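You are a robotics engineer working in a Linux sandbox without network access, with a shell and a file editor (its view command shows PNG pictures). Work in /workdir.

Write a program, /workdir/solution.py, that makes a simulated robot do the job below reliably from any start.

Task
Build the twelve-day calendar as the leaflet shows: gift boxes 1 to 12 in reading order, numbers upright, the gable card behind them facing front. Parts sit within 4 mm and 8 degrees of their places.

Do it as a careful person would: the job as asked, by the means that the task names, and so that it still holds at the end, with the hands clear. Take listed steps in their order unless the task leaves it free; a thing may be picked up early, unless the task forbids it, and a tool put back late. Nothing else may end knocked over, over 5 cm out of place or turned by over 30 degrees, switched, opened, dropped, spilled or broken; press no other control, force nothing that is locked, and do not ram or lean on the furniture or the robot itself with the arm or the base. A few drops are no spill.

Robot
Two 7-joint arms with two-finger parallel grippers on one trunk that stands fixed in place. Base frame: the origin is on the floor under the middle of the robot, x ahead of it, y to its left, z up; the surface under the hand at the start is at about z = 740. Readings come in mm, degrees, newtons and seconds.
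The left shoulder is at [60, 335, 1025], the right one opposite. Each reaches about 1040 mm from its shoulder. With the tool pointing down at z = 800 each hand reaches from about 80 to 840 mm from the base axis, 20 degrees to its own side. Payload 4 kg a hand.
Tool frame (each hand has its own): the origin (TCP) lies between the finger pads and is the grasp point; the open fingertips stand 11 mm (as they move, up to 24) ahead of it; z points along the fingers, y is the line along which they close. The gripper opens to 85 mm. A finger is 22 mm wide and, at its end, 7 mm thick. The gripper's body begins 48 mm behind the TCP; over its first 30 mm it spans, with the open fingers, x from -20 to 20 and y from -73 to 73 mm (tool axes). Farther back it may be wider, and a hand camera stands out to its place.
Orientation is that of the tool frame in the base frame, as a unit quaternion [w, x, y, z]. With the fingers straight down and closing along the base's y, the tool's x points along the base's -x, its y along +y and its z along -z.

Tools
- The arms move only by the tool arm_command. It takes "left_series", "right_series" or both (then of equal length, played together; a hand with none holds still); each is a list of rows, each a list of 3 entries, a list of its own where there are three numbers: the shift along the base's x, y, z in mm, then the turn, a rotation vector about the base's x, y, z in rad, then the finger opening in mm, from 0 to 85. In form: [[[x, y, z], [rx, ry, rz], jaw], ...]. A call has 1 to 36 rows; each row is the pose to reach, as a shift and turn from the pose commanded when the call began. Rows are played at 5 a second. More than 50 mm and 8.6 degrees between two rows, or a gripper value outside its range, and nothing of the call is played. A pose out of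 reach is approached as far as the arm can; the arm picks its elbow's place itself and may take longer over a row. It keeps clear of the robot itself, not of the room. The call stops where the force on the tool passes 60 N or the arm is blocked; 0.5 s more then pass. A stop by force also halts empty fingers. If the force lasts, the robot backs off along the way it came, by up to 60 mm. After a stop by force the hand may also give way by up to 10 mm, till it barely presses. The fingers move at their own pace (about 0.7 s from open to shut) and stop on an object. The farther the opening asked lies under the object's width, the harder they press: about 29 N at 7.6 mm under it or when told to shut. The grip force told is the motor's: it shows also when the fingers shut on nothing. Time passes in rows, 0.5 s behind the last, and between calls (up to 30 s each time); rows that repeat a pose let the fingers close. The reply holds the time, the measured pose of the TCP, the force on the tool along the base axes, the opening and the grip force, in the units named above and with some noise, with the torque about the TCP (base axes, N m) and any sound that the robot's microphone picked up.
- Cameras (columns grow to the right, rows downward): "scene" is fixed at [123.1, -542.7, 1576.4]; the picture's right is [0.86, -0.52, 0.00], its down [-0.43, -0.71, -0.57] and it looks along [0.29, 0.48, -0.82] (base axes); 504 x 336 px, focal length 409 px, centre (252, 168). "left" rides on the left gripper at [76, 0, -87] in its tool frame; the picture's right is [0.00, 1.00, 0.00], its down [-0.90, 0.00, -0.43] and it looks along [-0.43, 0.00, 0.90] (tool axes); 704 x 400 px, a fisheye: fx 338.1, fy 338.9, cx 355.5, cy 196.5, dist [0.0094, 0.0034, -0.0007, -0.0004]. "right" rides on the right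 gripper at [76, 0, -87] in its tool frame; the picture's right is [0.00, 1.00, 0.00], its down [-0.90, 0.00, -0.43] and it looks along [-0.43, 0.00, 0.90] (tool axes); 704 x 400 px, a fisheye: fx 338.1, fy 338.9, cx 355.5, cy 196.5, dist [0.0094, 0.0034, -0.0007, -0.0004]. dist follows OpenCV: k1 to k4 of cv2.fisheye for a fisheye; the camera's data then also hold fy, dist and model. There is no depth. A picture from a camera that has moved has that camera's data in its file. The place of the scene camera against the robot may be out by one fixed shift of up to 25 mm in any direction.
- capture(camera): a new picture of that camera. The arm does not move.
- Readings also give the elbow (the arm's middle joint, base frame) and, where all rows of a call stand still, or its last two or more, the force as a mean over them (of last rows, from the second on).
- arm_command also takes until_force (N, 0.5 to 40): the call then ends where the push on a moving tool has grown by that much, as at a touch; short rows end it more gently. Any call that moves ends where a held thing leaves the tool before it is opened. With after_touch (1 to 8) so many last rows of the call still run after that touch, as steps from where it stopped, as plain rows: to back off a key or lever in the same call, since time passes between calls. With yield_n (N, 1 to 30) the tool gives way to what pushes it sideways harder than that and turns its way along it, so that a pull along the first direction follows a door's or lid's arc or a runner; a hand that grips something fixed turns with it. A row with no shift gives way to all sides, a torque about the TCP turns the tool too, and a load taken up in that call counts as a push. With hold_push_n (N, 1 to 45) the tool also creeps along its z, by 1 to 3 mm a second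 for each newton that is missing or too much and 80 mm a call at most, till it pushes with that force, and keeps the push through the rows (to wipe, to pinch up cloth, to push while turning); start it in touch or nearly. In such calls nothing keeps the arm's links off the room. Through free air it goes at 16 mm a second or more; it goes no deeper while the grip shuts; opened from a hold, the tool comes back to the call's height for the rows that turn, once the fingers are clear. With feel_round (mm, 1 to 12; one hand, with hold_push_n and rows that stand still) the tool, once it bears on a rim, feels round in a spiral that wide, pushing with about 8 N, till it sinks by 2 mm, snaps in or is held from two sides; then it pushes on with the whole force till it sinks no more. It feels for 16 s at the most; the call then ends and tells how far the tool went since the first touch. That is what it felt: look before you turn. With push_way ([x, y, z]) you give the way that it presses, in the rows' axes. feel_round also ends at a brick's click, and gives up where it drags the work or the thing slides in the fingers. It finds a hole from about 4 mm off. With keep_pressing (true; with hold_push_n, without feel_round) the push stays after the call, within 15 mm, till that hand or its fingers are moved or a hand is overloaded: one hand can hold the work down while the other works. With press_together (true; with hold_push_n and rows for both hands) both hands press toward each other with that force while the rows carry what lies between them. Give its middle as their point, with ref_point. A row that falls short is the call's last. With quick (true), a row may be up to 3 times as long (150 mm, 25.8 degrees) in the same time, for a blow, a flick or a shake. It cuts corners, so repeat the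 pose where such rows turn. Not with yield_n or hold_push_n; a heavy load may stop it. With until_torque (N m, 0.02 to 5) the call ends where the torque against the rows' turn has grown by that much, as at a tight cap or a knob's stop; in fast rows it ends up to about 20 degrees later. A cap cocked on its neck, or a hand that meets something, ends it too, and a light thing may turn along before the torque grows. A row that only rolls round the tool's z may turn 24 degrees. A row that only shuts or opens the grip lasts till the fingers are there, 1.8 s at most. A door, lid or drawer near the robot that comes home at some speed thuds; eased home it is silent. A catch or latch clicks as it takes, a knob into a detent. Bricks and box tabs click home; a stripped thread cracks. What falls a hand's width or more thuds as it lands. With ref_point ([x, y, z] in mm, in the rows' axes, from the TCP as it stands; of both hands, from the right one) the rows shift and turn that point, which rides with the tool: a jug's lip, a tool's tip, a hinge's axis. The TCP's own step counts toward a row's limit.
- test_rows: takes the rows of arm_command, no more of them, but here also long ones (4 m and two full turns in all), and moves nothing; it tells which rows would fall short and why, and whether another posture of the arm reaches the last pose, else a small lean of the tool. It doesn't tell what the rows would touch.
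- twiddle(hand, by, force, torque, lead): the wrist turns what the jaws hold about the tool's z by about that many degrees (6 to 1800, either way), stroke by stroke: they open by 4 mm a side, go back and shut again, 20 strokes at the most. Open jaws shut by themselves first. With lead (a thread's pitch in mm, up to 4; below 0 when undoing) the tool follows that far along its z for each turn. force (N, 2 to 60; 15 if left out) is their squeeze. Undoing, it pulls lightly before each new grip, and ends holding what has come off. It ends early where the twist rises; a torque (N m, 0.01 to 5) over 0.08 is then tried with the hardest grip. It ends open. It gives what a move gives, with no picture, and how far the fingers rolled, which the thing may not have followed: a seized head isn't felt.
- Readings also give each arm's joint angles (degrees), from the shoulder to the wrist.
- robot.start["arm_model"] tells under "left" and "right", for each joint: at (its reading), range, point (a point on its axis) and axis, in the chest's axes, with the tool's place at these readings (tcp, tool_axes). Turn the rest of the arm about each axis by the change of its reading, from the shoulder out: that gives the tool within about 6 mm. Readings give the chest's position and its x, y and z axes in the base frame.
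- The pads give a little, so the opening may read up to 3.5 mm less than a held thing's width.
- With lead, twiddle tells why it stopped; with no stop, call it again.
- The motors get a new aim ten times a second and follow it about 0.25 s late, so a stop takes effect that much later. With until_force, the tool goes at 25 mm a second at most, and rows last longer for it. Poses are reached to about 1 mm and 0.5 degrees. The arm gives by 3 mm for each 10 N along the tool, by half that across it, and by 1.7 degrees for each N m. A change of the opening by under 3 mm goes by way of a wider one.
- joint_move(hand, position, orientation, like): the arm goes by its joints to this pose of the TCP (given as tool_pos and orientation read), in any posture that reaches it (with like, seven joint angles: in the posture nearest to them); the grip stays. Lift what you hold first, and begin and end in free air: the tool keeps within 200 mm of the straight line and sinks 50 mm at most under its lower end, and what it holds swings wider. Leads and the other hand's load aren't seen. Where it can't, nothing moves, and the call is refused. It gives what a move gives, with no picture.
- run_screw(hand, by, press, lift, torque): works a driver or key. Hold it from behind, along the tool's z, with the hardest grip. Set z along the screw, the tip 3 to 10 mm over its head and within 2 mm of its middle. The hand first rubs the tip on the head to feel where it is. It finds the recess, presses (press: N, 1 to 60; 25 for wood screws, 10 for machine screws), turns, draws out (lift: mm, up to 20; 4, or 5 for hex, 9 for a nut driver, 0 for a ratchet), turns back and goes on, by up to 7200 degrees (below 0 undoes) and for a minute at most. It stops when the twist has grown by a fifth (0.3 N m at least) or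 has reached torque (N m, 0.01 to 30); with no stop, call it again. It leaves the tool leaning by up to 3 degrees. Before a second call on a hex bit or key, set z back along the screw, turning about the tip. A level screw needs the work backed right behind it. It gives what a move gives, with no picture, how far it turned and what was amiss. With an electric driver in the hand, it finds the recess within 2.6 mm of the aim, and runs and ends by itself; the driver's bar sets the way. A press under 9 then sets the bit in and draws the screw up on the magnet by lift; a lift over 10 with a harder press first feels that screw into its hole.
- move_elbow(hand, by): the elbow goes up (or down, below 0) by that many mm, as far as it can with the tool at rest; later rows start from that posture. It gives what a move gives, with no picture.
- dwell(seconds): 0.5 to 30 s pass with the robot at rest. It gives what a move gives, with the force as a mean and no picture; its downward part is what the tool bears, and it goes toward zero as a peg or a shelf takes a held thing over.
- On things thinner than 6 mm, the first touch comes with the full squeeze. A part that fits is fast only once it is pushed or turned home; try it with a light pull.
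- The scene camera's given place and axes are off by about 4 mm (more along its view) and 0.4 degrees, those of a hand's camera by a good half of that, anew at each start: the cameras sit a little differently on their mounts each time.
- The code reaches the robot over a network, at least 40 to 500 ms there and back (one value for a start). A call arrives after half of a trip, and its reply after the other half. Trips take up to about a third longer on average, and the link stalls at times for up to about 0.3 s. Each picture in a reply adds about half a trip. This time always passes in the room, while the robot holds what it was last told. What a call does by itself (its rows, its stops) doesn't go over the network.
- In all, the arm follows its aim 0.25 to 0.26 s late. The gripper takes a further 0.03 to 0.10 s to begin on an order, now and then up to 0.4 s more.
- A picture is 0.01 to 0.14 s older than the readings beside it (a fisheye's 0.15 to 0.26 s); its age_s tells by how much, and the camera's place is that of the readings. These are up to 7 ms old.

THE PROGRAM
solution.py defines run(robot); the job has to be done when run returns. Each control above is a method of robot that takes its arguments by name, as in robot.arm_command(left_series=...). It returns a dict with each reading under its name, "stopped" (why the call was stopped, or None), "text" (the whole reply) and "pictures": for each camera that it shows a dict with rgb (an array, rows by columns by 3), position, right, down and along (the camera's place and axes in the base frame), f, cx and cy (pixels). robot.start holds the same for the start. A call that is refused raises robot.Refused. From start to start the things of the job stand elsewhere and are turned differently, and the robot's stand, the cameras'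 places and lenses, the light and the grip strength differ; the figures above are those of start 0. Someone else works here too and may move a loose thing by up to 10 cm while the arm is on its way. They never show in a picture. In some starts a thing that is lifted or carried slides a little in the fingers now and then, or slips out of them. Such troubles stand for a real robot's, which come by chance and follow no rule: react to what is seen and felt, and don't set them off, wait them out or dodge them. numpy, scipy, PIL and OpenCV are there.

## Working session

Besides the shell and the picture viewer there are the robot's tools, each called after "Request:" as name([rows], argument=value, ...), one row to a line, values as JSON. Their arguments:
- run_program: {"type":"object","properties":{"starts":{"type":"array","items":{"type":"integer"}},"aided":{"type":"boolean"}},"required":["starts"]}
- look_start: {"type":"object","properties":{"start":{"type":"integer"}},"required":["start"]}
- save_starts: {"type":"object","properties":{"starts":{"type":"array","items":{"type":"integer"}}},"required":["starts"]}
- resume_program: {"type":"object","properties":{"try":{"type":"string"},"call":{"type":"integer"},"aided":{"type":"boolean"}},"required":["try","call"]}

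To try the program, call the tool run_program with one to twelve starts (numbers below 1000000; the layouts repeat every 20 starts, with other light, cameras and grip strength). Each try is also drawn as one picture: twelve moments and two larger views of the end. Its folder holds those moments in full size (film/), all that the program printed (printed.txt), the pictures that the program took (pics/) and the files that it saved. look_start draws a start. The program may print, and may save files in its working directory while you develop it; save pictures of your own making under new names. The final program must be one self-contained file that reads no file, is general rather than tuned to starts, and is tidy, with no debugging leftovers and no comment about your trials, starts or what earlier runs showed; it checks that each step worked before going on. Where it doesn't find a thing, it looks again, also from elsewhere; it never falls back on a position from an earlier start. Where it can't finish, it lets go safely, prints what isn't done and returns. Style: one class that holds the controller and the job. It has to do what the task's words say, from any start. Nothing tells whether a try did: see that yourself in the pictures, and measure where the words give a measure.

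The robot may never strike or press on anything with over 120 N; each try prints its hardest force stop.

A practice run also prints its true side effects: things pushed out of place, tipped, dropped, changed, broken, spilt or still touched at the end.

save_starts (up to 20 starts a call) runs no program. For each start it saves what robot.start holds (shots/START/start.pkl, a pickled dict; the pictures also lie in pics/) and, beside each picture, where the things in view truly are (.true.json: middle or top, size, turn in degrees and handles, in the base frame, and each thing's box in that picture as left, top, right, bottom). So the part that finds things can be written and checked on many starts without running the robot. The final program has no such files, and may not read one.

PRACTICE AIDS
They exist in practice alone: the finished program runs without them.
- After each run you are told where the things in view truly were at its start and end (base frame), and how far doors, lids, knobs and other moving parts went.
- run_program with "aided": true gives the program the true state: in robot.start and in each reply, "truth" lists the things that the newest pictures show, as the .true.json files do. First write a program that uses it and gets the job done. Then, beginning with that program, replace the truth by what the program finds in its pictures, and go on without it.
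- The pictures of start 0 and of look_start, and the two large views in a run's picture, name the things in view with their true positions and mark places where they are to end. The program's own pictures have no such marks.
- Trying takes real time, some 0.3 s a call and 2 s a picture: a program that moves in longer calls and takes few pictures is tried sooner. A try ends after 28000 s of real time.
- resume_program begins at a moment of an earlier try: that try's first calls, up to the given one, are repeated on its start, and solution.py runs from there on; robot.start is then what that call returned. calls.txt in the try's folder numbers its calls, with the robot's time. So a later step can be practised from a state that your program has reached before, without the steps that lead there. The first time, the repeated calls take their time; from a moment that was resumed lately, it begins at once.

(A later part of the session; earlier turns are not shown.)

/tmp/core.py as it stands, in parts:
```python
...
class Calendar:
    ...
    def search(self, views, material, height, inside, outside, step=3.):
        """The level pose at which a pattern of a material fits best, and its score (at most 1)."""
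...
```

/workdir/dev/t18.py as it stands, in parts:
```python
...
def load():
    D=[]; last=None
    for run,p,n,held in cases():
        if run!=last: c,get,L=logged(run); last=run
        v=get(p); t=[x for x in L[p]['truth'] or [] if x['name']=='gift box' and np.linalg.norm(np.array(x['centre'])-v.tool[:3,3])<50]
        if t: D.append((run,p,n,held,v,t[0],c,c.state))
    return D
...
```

Request:
run_program(starts=[21,24,27], aided=true)

```text
start 21: the program ran to its end; ended at 1806 s after 940 calls; force stops 0; side effects: none; picture: runs/020_start21/film.png
truly, at the start (base frame, mm): calendar frame middle [636.0, 125.0, 764.0], turned -89.0 degrees; long divider middle [615.0, 380.0, 773.0], turned -89.0 degrees; long divider middle [665.0, 381.0, 773.0], turned -89.0 degrees; short divider middle [465.0, 377.0, 773.0], turned -89.0 degrees; short divider middle [515.0, 378.0, 773.0], turned -89.0 degrees; short divider middle [565.0, 379.0, 773.0], turned -89.0 degrees; gable card middle [715.0, 382.0, 812.0], turned -89.0 degrees; gift box middle [727.0, -117.0, 769.0], turned 178.0 degrees; gift box middle [556.0, -211.0, 769.0], turned -89.0 degrees; gift box middle [466.0, 62.0, 769.0], turned 6.0 degrees; gift box middle [634.0, -130.0, 769.0], turned -90.0 degrees; gift box middle [485.0, -77.0, 769.0], turned 155.0 degrees; gift box middle [553.0, -51.0, 769.0], turned -91.0 degrees; gift box middle [716.0, -208.0, 769.0], turned -176.0 degrees; gift box middle [636.0, -210.0, 769.0], turned -92.0 degrees; gift box middle [554.0, -131.0, 769.0], turned -87.0 degrees
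truly, at the end (base frame, mm): calendar frame middle [634.0, 121.0, 764.0], turned -89.0 degrees; long divider middle [652.0, 122.0, 767.0], turned -89.0 degrees; long divider middle [604.0, 121.0, 767.0], turned -88.0 degrees; short divider middle [629.0, 73.0, 767.0], turned -179.0 degrees; short divider middle [628.0, 121.0, 767.0], turned -179.0 degrees; short divider middle [627.0, 170.0, 767.0], turned -179.0 degrees; gable card middle [777.0, 325.0, 756.0], turned -91.0 degrees; gift box middle [676.0, 195.0, 775.0], turned -89.0 degrees; gift box middle [676.0, 148.0, 775.0], turned -88.0 degrees; gift box middle [678.0, 99.0, 775.0], turned -88.0 degrees; gift box middle [681.0, 51.0, 775.0], turned -89.0 degrees; gift box middle [627.0, 194.0, 775.0], turned -89.0 degrees; gift box middle [627.0, 146.0, 775.0], turned -86.0 degrees; gift box middle [629.0, 97.0, 775.0], turned -89.0 degrees; gift box middle [631.0, 48.0, 775.0], turned -89.0 degrees; gift box middle [578.0, 193.0, 775.0], turned -88.0 degrees
Stopped: the gable card lies where the fingers cannot grip it. Not done: gable card

start 24: the program ran to its end; ended at 1310 s after 642 calls; force stops 0; side effects: none; picture: runs/020_start24/film.png
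truly, at the start (base frame, mm): calendar frame middle [532.0, 9.0, 764.0], turned 164.0 degrees; long divider middle [517.0, 281.0, 773.0], turned -91.0 degrees; long divider middle [567.0, 281.0, 773.0], turned -91.0 degrees; short divider middle [367.0, 284.0, 773.0], turned -91.0 degrees; short divider middle [417.0, 283.0, 773.0], turned -91.0 degrees; short divider middle [467.0, 282.0, 773.0], turned -91.0 degrees; gable card middle [617.0, 280.0, 812.0], turned -91.0 degrees; gift box middle [600.0, -230.0, 769.0], turned -96.0 degrees; gift box middle [439.0, -308.0, 769.0], turned -91.0 degrees; gift box middle [369.0, -109.0, 769.0], turned 88.0 degrees; gift box middle [520.0, -229.0, 769.0], turned -92.0 degrees; gift box middle [356.0, -171.0, 769.0], turned -87.0 degrees; gift box middle [441.0, -148.0, 769.0], turned -93.0 degrees; gift box middle [599.0, -310.0, 769.0], turned -178.0 degrees; gift box middle [519.0, -309.0, 769.0], turned -94.0 degrees; gift box middle [440.0, -228.0, 769.0], turned -89.0 degrees
truly, at the end (base frame, mm): calendar frame middle [534.0, 8.0, 764.0], turned 164.0 degrees; long divider middle [529.0, -10.0, 767.0], turned 164.0 degrees; long divider middle [542.0, 37.0, 767.0], turned 164.0 degrees; short divider middle [488.0, 28.0, 767.0], turned -106.0 degrees; short divider middle [536.0, 14.0, 767.0], turned -106.0 degrees; short divider middle [583.0, 0.0, 767.0], turned -106.0 degrees; gable card middle [619.0, 280.0, 812.0], turned -91.0 degrees; gift box middle [593.0, -54.0, 775.0], turned 164.0 degrees; gift box middle [546.0, -40.0, 775.0], turned 164.0 degrees; gift box middle [499.0, -27.0, 775.0], turned 164.0 degrees; gift box middle [451.0, -13.0, 775.0], turned 164.0 degrees; gift box middle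 [607.0, -7.0, 775.0], turned 164.0 degrees; gift box middle [559.0, 6.0, 775.0], turned 166.0 degrees; gift box middle [511.0, 19.0, 775.0], turned 164.0 degrees; gift box middle [465.0, 33.0, 775.0], turned 165.0 degrees; gift box middle [620.0, 40.0, 775.0], turned 164.0 degrees
Stopped: box 10 could not be set in. Not done: box 10, box 11, box 12, gable card

start 27: the program ran to its end; ended at 1563 s after 777 calls; force stops 0; side effects: none; picture: runs/020_start27/film.png
truly, at the start (base frame, mm): calendar frame middle [577.0, -85.0, 764.0], turned -88.0 degrees; long divider middle [552.0, 170.0, 773.0], turned -88.0 degrees; long divider middle [602.0, 171.0, 773.0], turned -88.0 degrees; short divider middle [402.0, 165.0, 773.0], turned -88.0 degrees; short divider middle [452.0, 166.0, 773.0], turned -88.0 degrees; short divider middle [502.0, 168.0, 773.0], turned -88.0 degrees; gable card middle [652.0, 173.0, 812.0], turned -88.0 degrees; gift box middle [659.0, -337.0, 769.0], turned -93.0 degrees; gift box middle [502.0, -422.0, 769.0], turned -88.0 degrees; gift box middle [407.0, -185.0, 769.0], turned -19.0 degrees; gift box middle [579.0, -340.0, 769.0], turned -89.0 degrees; gift box middle [412.0, -290.0, 769.0], turned -84.0 degrees; gift box middle [496.0, -262.0, 769.0], turned -90.0 degrees; gift box middle [662.0, -417.0, 769.0], turned -175.0 degrees; gift box middle [582.0, -420.0, 769.0], turned -91.0 degrees; gift box middle [510.0, -340.0, 769.0], turned 87.0 degrees
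truly, at the end (base frame, mm): calendar frame middle [578.0, -83.0, 764.0], turned -88.0 degrees; long divider middle [596.0, -83.0, 767.0], turned -88.0 degrees; long divider middle [547.0, -84.0, 767.0], turned -88.0 degrees; short divider middle [574.0, -133.0, 767.0], turned 2.0 degrees; short divider middle [572.0, -83.0, 767.0], turned 2.0 degrees; short divider middle [570.0, -34.0, 767.0], turned -178.0 degrees; gable card middle [655.0, -80.0, 806.0], turned -88.0 degrees; gift box middle [619.0, -8.0, 775.0], turned -88.0 degrees; gift box middle [620.0, -58.0, 775.0], turned -88.0 degrees; gift box middle [623.0, -106.0, 775.0], turned -88.0 degrees; gift box middle [624.0, -156.0, 775.0], turned -88.0 degrees; gift box middle [568.0, -11.0, 775.0], turned -88.0 degrees; gift box middle [571.0, -58.0, 775.0], turned -89.0 degrees; gift box middle [573.0, -108.0, 775.0], turned -86.0 degrees; gift box middle [575.0, -157.0, 775.0], turned -86.0 degrees; gift box middle [520.0, -12.0, 775.0], turned -87.0 degrees
The calendar is built.
```

```bash
cd /workdir && python3 dev/odd.py runs/020_start24 | grep -v ' L (' | cut -c1-200 | tail -70
```

```text
   #601 1236s fit_outline label_side [-0.1 -4.2 -0.0 -0.0 0.0 0.0] 0.12
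   #601 1236s fit_outline label_side [1.7 -0.3 0.0 0.1 0.0 -0.0] 0.22
   #601 1236s fit_outline label_side [1.3 -0.3 0.0 -0.8 0.0 -0.0] 0.37
   #601 1236s fit_outline label_side [0.0 0.0 -0.0 -0.0 0.0 0.0] 0.00
   #601 1236s fit_outline label_side [-2.9 1.1 -0.0 0.3 0.0 0.0] 0.22
   #601 1236s fit_outline label_side [-1.7 -1.9 -0.0 0.8 0.0 -0.0] 0.44
   #601 1236s fit_outline label_side [0.0 -0.0 -0.0 -0.0 0.0 -0.0] 0.00
   #601 1236s fit_outline label_side [0.6 -0.1 0.0 0.3 0.0 0.0] 1.00
   #601 1236s fit_outline label_side [-0.0 0.0 -0.0 -0.0 0.0 -0.0] 0.00
   #601 1236s fit_outline label_side [-3.1 2.3 -0.0 -0.3 0.0 0.0] 0.88
   #601 1236s fit_outline label_side [0.2 -2.2 -0.0 0.0 0.0 0.0] 0.12
   #601 1236s fit_outline label_side [-0.7 0.3 0.0 -0.0 0.0 -0.0] 0.28
   #601 1236s fit_outline label_side [-0.0 -1.0 -0.0 -0.0 0.0 -0.0] 0.00
   #601 1236s fit_outline label_side [3.1 3.7 -0.0 1.4 0.0 -0.0] 0.77
   #601 1236s label_side [479.3 81.3 793.0 -107.8 -64.7 1.9] tilt 64.67
    !! #602 arm_command hardest press of base, trunk or arm so far: 38 N | stops so far: 1 [[474.2, 69.1, 850.6], [320.2, -380.6, 1030.0]]
    !! #603 arm_command hardest press of base, trunk or arm so far: 38 N | stops so far: 1 [[474.2, 68.2, 850.7], [320.1, -380.7, 1030.0]]
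    !! #604 arm_command hardest press of base, trunk or arm so far: 38 N | stops so far: 1 [[475.2, 68.2, 822.7], [320.1, -380.7, 1030.0]]
    !! #605 arm_command hardest press of base, trunk or arm so far: 38 N | stops so far: 1 [[475.2, 68.0, 823.2], [320.1, -380.7, 1030.0]]
   #605 1248s grasp take left [-0.3 0.2 0.4 0.2 0.1 -0.4] 44.50 42.30 [-0.2 -0.1 0.8] True
    !! #606 arm_command hardest press of base, trunk or arm so far: 38 N | stops so far: 1 [[475.7, 68.6, 844.2], [320.2, -380.7, 1030.0]]
   #606 1250s take recover_box left [475.0 67.9 822.8 -105.7 25.3 0.9] 44.50 60 True 42.30
    !! #607 arm_command hardest press of base, trunk or arm so far: 38 N | stops so far: 1 [[475.6, 68.0, 930.5], [320.1, -380.7, 1030.0]]
    !! #608 arm_command hardest press of base, trunk or arm so far: 38 N | stops so far: 1 [[470.3, 23.6, 933.7], [320.2, -380.7, 1030.0]]
    !! #609 arm_command hardest press of base, trunk or arm so far: 38 N | stops so far: 1 [[470.3, 23.9, 933.8], [469.3, -64.0, 975.3]]
    !! #610 arm_command hardest press of base, trunk or arm so far: 38 N | stops so far: 1 [[470.2, 23.4, 933.8], [470.1, -40.2, 950.5]]
    !! #611 arm_command hardest press of base, trunk or arm so far: 38 N | stops so far: 1 [[470.2, 23.2, 933.7], [470.2, -23.8, 933.7]]
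    !! #612 arm_command hardest press of base, trunk or arm so far: 38 N | stops so far: 1 [[470.2, 22.9, 933.1], [469.7, -23.2, 934.5]]
   #612 1264s grasp hand_over right [0.4 -0.7 1.1 -0.2 0.2 -0.0] 44.50 43.60 [-0.8 1.0 1.6] True
    !! #613 arm_command hardest press of base, trunk or arm so far: 38 N | stops so far: 1 [[470.0, 23.9, 933.1], [469.8, -23.3, 934.2]]
    !! #614 arm_command hardest press of base, trunk or arm so far: 38 N | stops so far: 1 [[470.1, 65.7, 976.4], [469.8, -23.2, 934.1]]
    !! #615 arm_command hardest press of base, trunk or arm so far: 38 N | stops so far: 1 [[320.5, 468.9, 1031.4], [470.1, -23.2, 934.0]]
   #615 1274s hand_over True right
    !! #616 arm_command hardest press of base, trunk or arm so far: 38 N | stops so far: 1 [[320.6, 468.8, 1031.4], [470.1, -23.8, 973.3]]
    !! #617 arm_command right hand out of reach, approached as far as the arm can: row 5 (row 5: joint 1 at its end (1 is at the shoulder); short by 17.0 mm and 4.0 degrees)
    !! #618 arm_command hardest press of base, trunk or arm so far: 38 N | stops so far: 1 [[320.6, 468.8, 1031.4], [518.2, 64.9, 965.7]]
    !! #619 arm_command right hand out of reach, approached as far as the arm can: row 2 (row 2: joint 1 at its end (1 is at the shoulder); short by 5.0 mm and 1.0 degrees) 
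    !! #620 arm_command right hand out of reach, approached as far as the arm can: row 2 (row 2: joint 1 at its end (1 is at the shoulder); short by 6.0 mm and 1.0 degrees) 
    !! #621 arm_command heard: thud | hardest press of base, trunk or arm so far: 38 N | stops so far: 1 [[320.6, 468.8, 1031.4], [520.9, 65.1, 963.2]]
    !! #622 arm_command right hand out of reach, approached as far as the arm can: row 2 (row 2: joint 1 at its end (1 is at the shoulder); short by 13.0 mm and 0.0 degrees)
   #622 1286s stand_box [570.0 150.0 769.0 73.8 0.0 0.0] tilt 0.00
    !! #623 arm_command right hand out of reach, approached as far as the arm can: row 1 (row 1: joint 1 at its end (1 is at the shoulder); short by 30.0 mm and 5.0 degrees)
    !! #624 arm_command hardest press of base, trunk or arm so far: 38 N | stops so far: 1 [[320.5, 468.8, 1031.4], [523.9, 62.9, 992.6]]
   #624 1288s pick_box 10 right [90.0 0.0] [570.0 150.0 792.0 73.8 0.0 0.0] NONE
    !! #625 arm_command right hand out of reach, approached as far as the arm can: row 1 (row 1: joint 1 at its end (1 is at the shoulder); short by 33.0 mm and 6.0 degrees)
    !! #626 arm_command hardest press of base, trunk or arm so far: 38 N | stops so far: 1 [[320.6, 468.8, 1031.4], [525.6, 61.8, 1008.6]]
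   #626 1290s pick_box 10 right [90.0 0.0] [570.0 150.0 792.0 73.8 0.0 0.0] NONE
    !! #627 arm_command right hand out of reach, approached as far as the arm can: row 1 (row 1: joint 1 at its end (1 is at the shoulder); short by 36.0 mm and 6.0 degrees)
    !! #628 arm_command hardest press of base, trunk or arm so far: 38 N | stops so far: 1 [[320.6, 468.8, 1031.4], [527.0, 60.4, 1023.6]]
   #628 1293s pick_box 10 right [90.0 0.0] [570.0 150.0 792.0 73.8 0.0 0.0] NONE
    !! #629 arm_command right hand out of reach, approached as far as the arm can: row 1 (row 1: joint 1 at its end (1 is at the shoulder); short by 40.0 mm and 6.0 degrees)
    !! #630 arm_command right hand out of reach, approached as far as the arm can: row 1 (row 1: joint 1 at its end (1 is at the shoulder); short by 5.0 mm and 0.0 degrees) 
   #630 1295s pick_box 10 right [90.0 0.0] [570.0 150.0 792.0 73.8 0.0 0.0] NONE
    !! #631 arm_command right hand out of reach, approached as far as the arm can: row 1 (row 1: joint 1 at its end (1 is at the shoulder); short by 33.0 mm and 4.0 degrees)
    !! #632 arm_command right hand out of reach, approached as far as the arm can: row 1 (row 1: joint 1 at its end (1 is at the shoulder); short by 7.0 mm and 0.0 degrees) 
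   #632 1297s pick_box 10 right [90.0 0.0] [570.0 150.0 792.0 73.8 0.0 0.0] NONE
    !! #633 arm_command right hand out of reach, approached as far as the arm can: row 1 (row 1: joint 1 at its end (1 is at the shoulder); short by 35.0 mm and 5.0 degrees)
    !! #634 arm_command right hand out of reach, approached as far as the arm can: row 1 (row 1: joint 1 at its end (1 is at the shoulder); short by 7.0 mm and 0.0 degrees) 
   #634 1299s pick_box 10 right [90.0 0.0] [570.0 150.0 792.0 73.8 0.0 0.0] NONE
    !! #635 arm_command right hand out of reach, approached as far as the arm can: row 1 (row 1: joint 1 at its end (1 is at the shoulder); short by 36.0 mm and 5.0 degrees)
    !! #636 arm_command hardest press of base, trunk or arm so far: 38 N | stops so far: 1 [[320.6, 468.8, 1031.4], [529.1, 57.3, 1065.1]]
   #636 1301s pick_box 10 right [90.0 0.0] [570.0 150.0 792.0 73.8 0.0 0.0] NONE
    !! #637 arm_command right hand out of reach, approached as far as the arm can: row 1 (row 1: joint 1 at its end (1 is at the shoulder); short by 38.0 mm and 5.0 degrees)
    !! #638 arm_command right hand out of reach, approached as far as the arm can: row 1 (row 1: joint 1 at its end (1 is at the shoulder); short by 10.0 mm and 0.0 degrees)
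   #638 1303s pick_box 10 right [90.0 0.0] [570.0 150.0 792.0 73.8 0.0 0.0] NONE
    !! #639 arm_command right hand out of reach, approached as far as the arm can: row 1 (row 1: joint 1 at its end (1 is at the shoulder); short by 39.0 mm and 5.0 degrees)
    !! #640 arm_command hardest press of base, trunk or arm so far: 38 N | stops so far: 1 [[320.6, 468.8, 1031.4], [531.1, 54.4, 1084.9]]
   #640 1306s pick_box 10 right [90.0 0.0] [570.0 150.0 792.0 73.8 0.0 0.0] NONE
    !! #641 arm_command the right upper arm leant on something, up to 36 N | hardest press of base, trunk or arm so far: 38 N | stops so far: 2 | stopped in row 9 (right han
    !! #642 arm_command hardest press of base, trunk or arm so far: 38 N | stops so far: 2 [[320.6, 468.8, 1031.4], [405.6, -183.4, 1068.0]]
```

```bash
cd /workdir && cat > dev/rec.py <<'E'
import re,sys
for r in sys.argv[1:]:
    L=open(r+'/out.txt').read().split('\n'); print('==',r.split('/')[-1],L[-2])
    for l in L:
        l=re.sub(r'\| ?hardest press of base.*?stops so far: \d+','',l)
        if 'hardest press' in l: continue
        if 'fit_outline' in l or ' L (' in l or 'UNSEEN' in l or ' T held' in l: continue
        if re.search(r'heard: thud \[',l): continue
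        if re.search(r'!!|search_|overlook|level_plate|stopover|FAILED|NONE|Error|recover|hand_over|hunt|take |stand_box|label_side|locate_|FORCED|Trace|inspect',l):
            print(' ',re.sub(r' +',' ',l).replace('; the commanded pose is now the measured one','').replace('arm_command ','').replace('out of reach, approached as far as the arm can','OOR').replace('.0 ',' ')[:230])
E
python3 dev/rec.py runs/020_start24 | head -90
```

```text
== 020_start24 real time 2115 s
  #123 279s FORCED DROP 1 row 12 of 14
  #125 284s search_box 1
  #129 293s recover_box 1 [594.7 -40.1 792.0]
  #140 320s hunt 4 200 [593.8 -50 790.7 74.1 34.6 88.8] 0.63 TRUE gift box err [-0.2 1 -0.3] tilt 37 yaw 164.00
  #151 347s hunt 4 45 [593.9 -49.7 792.1 70.6 -54.1 -178.9] 0.63 TRUE gift box err [-0.1 1.3 1.1] tilt 37 yaw 164.00
  #151 347s label_side [593.9 -49.7 792.1 161.5 -0.6 35.9] tilt 35.91
  #156 361s grasp take left [-0.1 0 0.1 0.3 0.1 -0.0] 44.50 42.90 [0.5 -0.3 1.2] True
  #157 363s take recover_box left [600.3 -31.5 818.7 161.5 -0.6 35.9] 44.50 60 True 42.90
  #163 375s stand_box [550 170 769 163.5 0 0.0] tilt 0.00
  #203 446s FORCED DROP 3 row 7 of 11
  #205 451s search_box 3
  #231 497s recover_box 3 [498.4 -25.7 884.9]
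  #242 522s hunt 4 200 [465.7 -48.7 805.9 146 1.7 -4.0] 0.55 TRUE gift box err [0.7 1.3 0.9] tilt 0 yaw 142.00
  #253 550s hunt 4 45 [465.5 -49.4 805.8 56.5 0.4 0.7] 0.59 TRUE gift box err [0.5 0.6 0.8] tilt 0 yaw 142.00
  #253 550s label_side [465.5 -49.4 805.8 146.5 -0.7 0.4] tilt 0.75
  #258 565s grasp take left [-0.6 0.1 0.2 -0.1 0.3 0.1] 44.50 43.10 [0.2 -0.4 1.1] True
  #259 566s take recover_box left [466 -49.5 838.7 146.5 -0.7 0.4] 44.50 60 True 42.90
  #265 578s stand_box [370 -90 769 163.8 0 0.0] tilt 0.00
  #305 646s FORCED DROP 5 row 12 of 15
  #307 652s search_box 5
  #337 710s recover_box 5 [605.7 -5.9 883.5]
  #348 736s hunt 4 200 [565.1 -29 821.3 95.3 88.8 4.4] 0.55 TRUE gift box err [0.1 1 0.3] tilt 0 yaw -179.00
  #359 763s hunt 4 45 [565 -29.1 822 -90.8 0.8 -1.2] 0.59 TRUE gift box err [-0 0.9 1.0] tilt 0 yaw -179.00
  #359 763s label_side [565 -29.1 822 179.2 -1.2 -0.8] tilt 1.44
  #364 777s grasp take left [-0.1 -0.2 0.6 -0.1 -0 -0.2] 44.50 43.10 [1 -0.5 1.3] True
  #365 778s take recover_box left [565.7 -29.6 854.9 179.2 -1.2 -0.8] 44.50 60 True 42.80
  #371 791s stand_box [550 170 769 164.4 0 0.0] tilt 0.00
  #394 830s FORCED DROP 6 row 2 of 14
  #396 833s search_box 6
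  #442 912s FORCED DROP 8 row 9 of 14
  #444 916s search_box 8
  #469 958s recover_box 8 [464.9 33.5 885.1]
  #480 985s hunt 4 200 [475.2 -99.3 766 74.1 -3 -1.8] 0.51 TRUE gift box err [1.2 2.7 -1.0] tilt 90 yaw 162.00
  #492 1014s hunt 4 45 [474.2 -101.3 768.2 161.2 1.4 -0.2] 0.62 TRUE gift box err [0.2 0.7 1.2] tilt 90 yaw 162.00
  #492 1014s label_side [474.2 -101.3 768.2 161.2 1.4 -90.2] tilt 90.22
  #497 1029s grasp take left [-0.6 -0.3 1.3 0.1 0.1 -0.0] 44.50 45.30 [-0.1 0.2 2.7] True
  #498 1030s take recover_box left [473.4 -101.1 801.1 161.2 1.4 -0.2] 44.50 60 True 45.30
  #504 1043s grasp hand_over right [-0.4 0.1 0.3 0 0.2 -0.1] 44.50 43.20 [-1.7 -0.2 1.6] True
  #507 1050s hand_over True right
  #512 1064s stand_box [390 150 769 73.9 0 0.0] tilt 0.00
  #551 1131s FORCED DROP 10 row 13 of 25
  #553 1137s search_box 10
   !! #569 the right upper arm leant on something, up to 7 N [[320.3, 470.1, 1029.1], [318.9, -381.1, 1030.6]]
   !! #575 the right upper arm leant on something, up to 41 N | stopped in row 6 (right hand): the arm was blocked (upper arm on something outside) [[320.1, 469.5, 1029.7], [473.9, -403.5, 1011.3]]
  #579 1183s recover_box 10 [519.3 58.3 883.2]
  #590 1208s hunt 4 200 [479.1 80.5 791.8 -15.6 -4.2 20.8] 0.63 TRUE gift box err [13.1 47.5 16.8] tilt 0 yaw 164.00
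  #601 1236s hunt 4 45 [479.3 81.3 793 -105.7 25.3 0.9] 0.64 TRUE gift box err [13.3 48.3 18.0] tilt 0 yaw 164.00
  #601 1236s label_side [479.3 81.3 793 -107.8 -64.7 1.9] tilt 64.67
  #605 1248s grasp take left [-0.3 0.2 0.4 0.2 0.1 -0.4] 44.50 42.30 [-0.2 -0.1 0.8] True
  #606 1250s take recover_box left [475 67.9 822.8 -105.7 25.3 0.9] 44.50 60 True 42.30
  #612 1264s grasp hand_over right [0.4 -0.7 1.1 -0.2 0.2 -0.0] 44.50 43.60 [-0.8 1 1.6] True
  #615 1274s hand_over True right
   !! #617 right hand OOR: row 5 (row 5: joint 1 at its end (1 is at the shoulder); short by 17 mm and 4 degrees) [[320.6, 468.8, 1031.4], [518.8, 64.7, 950.5]]
   !! #619 right hand OOR: row 2 (row 2: joint 1 at its end (1 is at the shoulder); short by 5 mm and 1 degrees) [[320.6, 468.8, 1031.4], [519.6, 64.7, 964.3]]
   !! #620 right hand OOR: row 2 (row 2: joint 1 at its end (1 is at the shoulder); short by 6 mm and 1 degrees) [[320.6, 468.8, 1031.4], [520.9, 65.1, 963.1]]
   !! #621 heard: thud [[320.6, 468.8, 1031.4], [520.9, 65.1, 963.2]]
   !! #622 right hand OOR: row 2 (row 2: joint 1 at its end (1 is at the shoulder); short by 13 mm and 0 degrees) [[320.6, 468.8, 1031.4], [523.1, 63.6, 976.8]]
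  #622 1286s stand_box [570 150 769 73.8 0 0.0] tilt 0.00
   !! #623 right hand OOR: row 1 (row 1: joint 1 at its end (1 is at the shoulder); short by 30 mm and 5 degrees) [[320.6, 468.8, 1031.4], [523.0, 63.6, 976.6]]
  #624 1288s pick_box 10 right [90 0.0] [570 150 792 73.8 0 0.0] NONE
   !! #625 right hand OOR: row 1 (row 1: joint 1 at its end (1 is at the shoulder); short by 33 mm and 6 degrees) [[320.5, 468.8, 1031.4], [523.9, 62.9, 992.6]]
  #626 1290s pick_box 10 right [90 0.0] [570 150 792 73.8 0 0.0] NONE
   !! #627 right hand OOR: row 1 (row 1: joint 1 at its end (1 is at the shoulder); short by 36 mm and 6 degrees) [[320.6, 468.8, 1031.4], [525.5, 61.8, 1008.4]]
  #628 1293s pick_box 10 right [90 0.0] [570 150 792 73.8 0 0.0] NONE
   !! #629 right hand OOR: row 1 (row 1: joint 1 at its end (1 is at the shoulder); short by 40 mm and 6 degrees) [[320.6, 468.8, 1031.4], [527.0, 60.3, 1023.7]]
   !! #630 right hand OOR: row 1 (row 1: joint 1 at its end (1 is at the shoulder); short by 5 mm and 0 degrees) [[320.5, 468.8, 1031.4], [527.9, 60.6, 1035.0]]
  #630 1295s pick_box 10 right [90 0.0] [570 150 792 73.8 0 0.0] NONE
   !! #631 right hand OOR: row 1 (row 1: joint 1 at its end (1 is at the shoulder); short by 33 mm and 4 degrees) [[320.6, 468.8, 1031.4], [528.2, 60.1, 1034.7]]
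   !! #632 right hand OOR: row 1 (row 1: joint 1 at its end (1 is at the shoulder); short by 7 mm and 0 degrees) [[320.5, 468.8, 1031.4], [528.4, 58.9, 1042.4]]
  #632 1297s pick_box 10 right [90 0.0] [570 150 792 73.8 0 0.0] NONE
   !! #633 right hand OOR: row 1 (row 1: joint 1 at its end (1 is at the shoulder); short by 35 mm and 5 degrees) [[320.6, 468.8, 1031.4], [528.7, 58.5, 1042.5]]
   !! #634 right hand OOR: row 1 (row 1: joint 1 at its end (1 is at the shoulder); short by 7 mm and 0 degrees) [[320.6, 468.8, 1031.4], [530.3, 58.6, 1050.4]]
  #634 1299s pick_box 10 right [90 0.0] [570 150 792 73.8 0 0.0] NONE
   !! #635 right hand OOR: row 1 (row 1: joint 1 at its end (1 is at the shoulder); short by 36 mm and 5 degrees) [[320.6, 468.8, 1031.4], [530.3, 58.4, 1050.1]]
  #636 1301s pick_box 10 right [90 0.0] [570 150 792 73.8 0 0.0] NONE
   !! #637 right hand OOR: row 1 (row 1: joint 1 at its end (1 is at the shoulder); short by 38 mm and 5 degrees) [[320.6, 468.8, 1031.4], [529.1, 57.3, 1065.0]]
   !! #638 right hand OOR: row 1 (row 1: joint 1 at its end (1 is at the shoulder); short by 10 mm and 0 degrees) [[320.5, 468.8, 1031.4], [531.0, 56.3, 1070.8]]
  #638 1303s pick_box 10 right [90 0.0] [570 150 792 73.8 0 0.0] NONE
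   !! #639 right hand OOR: row 1 (row 1: joint 1 at its end (1 is at the shoulder); short by 39 mm and 5 degrees) [[320.6, 468.8, 1031.4], [531.8, 56.7, 1069.4]]
  #640 1306s pick_box 10 right [90 0.0] [570 150 792 73.8 0 0.0] NONE
   !! #641 the right upper arm leant on something, up to 36 N | stopped in row 9 (right hand): the arm was blocked (upper arm on something outside) [[320.6, 468.8, 1031.4], [406.0, -183.6, 1053.1]]
```

```bash
cd /workdir && python3 - <<'E'
import pickle
L=pickle.load(open('runs/020_start24/log.pkl','rb'))
prev=None
for k,v in L.items():
    s=v['last']
    if v['hand']=='right': print(k,[round(x) for x in s['right_tool_pos']],[round(x) for x in s['right_joint angles']],[round(x) for x in s['right_elbow']])
E
python3 - <<'E'
import pickle
s=pickle.load(open('/workdir/shots/0/start.pkl','rb'))
for h in ('left','right'):
    m=s['arm_model'][h]
    print(h,[ (j['range']) for j in m['joints']] if isinstance(m,dict) and 'joints' in m else m)
E
```

```text
p006 [532, -199, 1036] [13, 22, -4, 81, 4, 72, -18] [213, -300, 1416]
p009 [521, 29, 902] [38, 44, 5, 68, -9, 68, -89] [291, -154, 1330]
p011 [491, -20, 898] [25, 33, -16, 93, 12, 46, -10] [269, -240, 1378]
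p014 [547, -6, 901] [20, 49, -36, 67, 32, 73, 76] [359, -230, 1306]
p016 [426, -141, 970] [20, 15, -12, 106, 8, 54, -36] [159, -298, 1432]
p119 [599, -229, 865] [4, 42, -12, 80, 9, 58, 67] [344, -315, 1339]
p132 [564, -146, 996] [33, 32, 28, 75, -21, 75, -110] [254, -210, 1382]
p134 [651, -92, 995] [22, 57, 9, 24, -11, 104, -35] [387, -206, 1253]
p136 [582, 35, 996] [37, 57, 2, 24, 3, 104, 38] [345, -121, 1256]
p138 [488, -9, 996] [30, 32, -17, 74, 15, 72, 116] [254, -228, 1385]
p142 [577, -104, 911] [30, 39, 16, 78, -16, 62, -117] [296, -206, 1352]
p144 [646, -66, 910] [21, 58, -3, 38, -2, 89, -40] [394, -206, 1251]
p146 [610, 4, 909] [29, 58, -14, 38, 15, 90, 35] [378, -161, 1244]
p148 [541, -35, 912] [15, 43, -36, 77, 32, 66, 108] [337, -264, 1332]
p183 [440, -308, 862] [-3, 25, -8, 114, 5, 41, 81] [237, -343, 1406]
p189 [547, -40, 870] [41, 44, 19, 76, -15, 62, -36] [285, -141, 1324]
p196 [546, -39, 870] [40, 44, 18, 76, -14, 62, -37] [287, -143, 1325]
p199 [369, -109, 862] [64, 28, 39, 116, -24, 45, -102] [153, -157, 1394]
p214 [590, -199, 989] [29, 30, 24, 80, -12, 65, -5] [249, -232, 1385]
p216 [388, -200, 990] [44, 4, 22, 114, 2, 54, -24] [89, -312, 1444]
p224 [590, -420, 989] [14, 31, 40, 82, -24, 68, 29] [279, -284, 1381]
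p226 [390, -420, 989] [25, 3, 46, 116, -6, 54, 24] [88, -323, 1443]
p234 [480, -134, 996] [48, 24, 38, 91, -22, 69, -104] [181, -208, 1410]
p236 [607, -45, 996] [30, 51, 15, 36, -15, 98, -31] [348, -171, 1287]
p238 [517, 84, 996] [45, 51, 4, 36, 1, 98, 38] [292, -101, 1287]
p240 [389, -8, 995] [36, 22, -17, 90, 13, 66, 114] [190, -244, 1414]
p244 [456, -103, 910] [33, 26, 9, 100, -11, 52, -118] [218, -235, 1401]
p246 [520, -58, 910] [21, 41, -13, 73, 5, 71, -43] [319, -234, 1343]
p248 [474, 6, 910] [25, 44, -31, 73, 25, 74, 23] [327, -214, 1330]
p250 [412, -39, 911] [7, 38, -57, 99, 42, 62, 92] [314, -309, 1359]
p285 [518, -228, 862] [3, 34, -15, 97, 11, 50, 66] [298, -326, 1373]
p291 [451, -12, 868] [46, 37, 12, 90, -9, 55, -48] [239, -153, 1362]
p298 [452, -14, 869] [46, 36, 11, 90, -8, 54, -47] [240, -157, 1363]
p301 [354, -171, 863] [34, 20, 8, 123, -4, 38, -20] [181, -256, 1419]
p314 [591, -199, 988] [30, 31, 26, 79, -13, 66, -4] [252, -224, 1385]
p322 [390, -198, 989] [36, 5, 13, 113, 2, 54, -25] [94, -312, 1442]
p328 [590, -421, 990] [10, 30, 35, 81, -21, 67, 27] [272, -297, 1386]
p334 [390, -421, 989] [19, 3, 39, 116, -6, 54, 23] [88, -328, 1448]
p340 [580, -112, 996] [40, 37, 38, 69, -28, 79, -106] [266, -170, 1356]
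p342 [640, -67, 994] [27, 57, 20, 26, -20, 104, -33] [378, -177, 1256]
p344 [569, 53, 996] [41, 57, 11, 25, -5, 104, 41] [333, -103, 1257]
p346 [498, 21, 995] [38, 34, -6, 69, 9, 74, 121] [248, -190, 1373]
p350 [552, -82, 910] [33, 37, 14, 81, -15, 60, -118] [277, -199, 1359]
p352 [619, -42, 910] [24, 55, -5, 44, 0, 85, -41] [376, -195, 1269]
p354 [578, 24, 912] [30, 56, -20, 44, 20, 87, 33] [365, -164, 1261]
p356 [511, -16, 911] [15, 43, -42, 80, 36, 66, 104] [337, -262, 1333]
p422 [599, -308, 864] [-5, 42, -13, 82, 10, 58, 81] [339, -360, 1336]
p428 [512, 21, 869] [34, 45, -8, 74, 6, 62, 32] [307, -169, 1324]
p435 [513, 20, 868] [33, 45, -8, 73, 6, 62, 32] [310, -173, 1325]
p438 [517, -309, 862] [-5, 33, -10, 99, 8, 49, 76] [284, -354, 1381]
p457 [391, -201, 990] [35, 5, 12, 113, 3, 55, -25] [94, -312, 1444]
p459 [592, -200, 990] [26, 30, 18, 79, -8, 65, -8] [253, -242, 1390]
p467 [389, -420, 989] [10, 3, 29, 116, -5, 54, 22] [83, -331, 1445]
p469 [590, -420, 990] [7, 30, 28, 81, -18, 66, 24] [269, -312, 1390]
p483 [461, -153, 910] [40, 25, 28, 104, -21, 52, -108] [201, -217, 1404]
p485 [529, -114, 910] [25, 38, 5, 79, -7, 69, -34] [293, -225, 1360]
p487 [490, -46, 911] [27, 39, -15, 78, 14, 70, 30] [298, -215, 1353]
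p489 [422, -84, 910] [10, 29, -39, 103, 29, 54, 102] [259, -303, 1395]
p515 [391, 150, 863] [80, 54, 53, 72, -42, 74, -44] [127, 8, 1265]
p521 [464, 33, 868] [60, 44, 33, 82, -25, 62, 51] [211, -80, 1330]
p528 [464, 34, 869] [60, 44, 34, 81, -26, 62, 52] [210, -79, 1326]
p531 [440, -228, 864] [38, 27, 32, 113, -20, 45, 96] [221, -214, 1397]
p537 [620, 40, 867] [49, 65, 54, 43, -48, 87, -31] [319, -45, 1198]
p544 [619, 40, 868] [49, 64, 53, 44, -46, 86, -32] [320, -49, 1201]
p547 [359, 69, 864] [62, 36, 15, 92, -11, 53, 132] [182, -113, 1364]
p566 [590, -199, 989] [161, -39, 122, 80, 38, 73, -40] [314, -398, 1354]
p568 [390, -200, 988] [136, -12, 104, 115, 20, 57, -41] [130, -380, 1440]
p577 [474, -404, 1026] [116, -31, 100, 97, 33, 76, -21] [164, -514, 1390]
p579 [389, -420, 989] [89, -27, 83, 117, 31, 62, -18] [68, -511, 1403]
left {'at': [2.36, 33.38, -37.2, 73.02, 19.75, 79.9, 141.65], 'range': [[-175.0, 175.0], [-126.0, 126.0], [-175.0, 175.0], [2.0, 145.0], [-175.0, 175.0], [-117.0, 117.0], [-175.0, 175.0]], 'point': [[60.0, 330.0, -128.4], [60.2, 335.4, 0.0], [176.1, 337.0, 175.7], [288.4, 327.3, 353.5], [445.9, 195.1, 319.1], [527.6, 130.3, 300.5], [527.5, 130.1, 133.1]], 'axis': [[0.0, 0.0, -1.0], [0.0411, 0.9992, 0.0], [0.5497, -0.0226, 0.835], [0.5372, 0.7751, -0.3327], [0.7723, -0.6106, -0.1752], [0.6202, 0.7845, 0.0001], [0.0001, 0.0, -1.0]], 'slides': [False, False, False, False, False, False, False], 'tcp': [527.5, 130.1, -9.0], 'tool_axes': [[-1.0, -0.0004, -0.0001], [-0.0004, 1.0, 0.0], [0.0001, 0.0, -1.0]]}
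right {'at': [27.68, 33.7, 52.06, 81.09, -26.58, 77.98, -154.86], 'range': [[-175.0, 175.0], [-126.0, 126.0], [-175.0, 175.0], [2.0, 145.0], [-175.0, 175.0], [-117.0, 117.0], [-175.0, 175.0]], 'point': [[60.0, -330.0, -128.4], [62.5, -334.8, 0.0], [168.8, -286.2, 175.0], [274.1, -226.5, 347.3], [460.5, -307.7, 301.1], [554.4, -351.5, 279.0], [554.5, -351.3, 111.6]], 'axis': [[0.0, 0.0, 1.0], [-0.4646, 0.8855, 0.0], [-0.4913, -0.2578, -0.832], [0.2953, 0.8493, -0.4376], [-0.8856, 0.4152, 0.2082], [0.4245, 0.9054, 0.0], [-0.0001, 0.0, 1.0]], 'slides': [False, False, False, False, False, False, False], 'tcp': [554.5, -351.3, -30.5], 'tool_axes': [[-1.0, -0.0004, -0.0001], [-0.0004, 1.0, 0.0], [0.0001, 0.0, -1.0]]}
```

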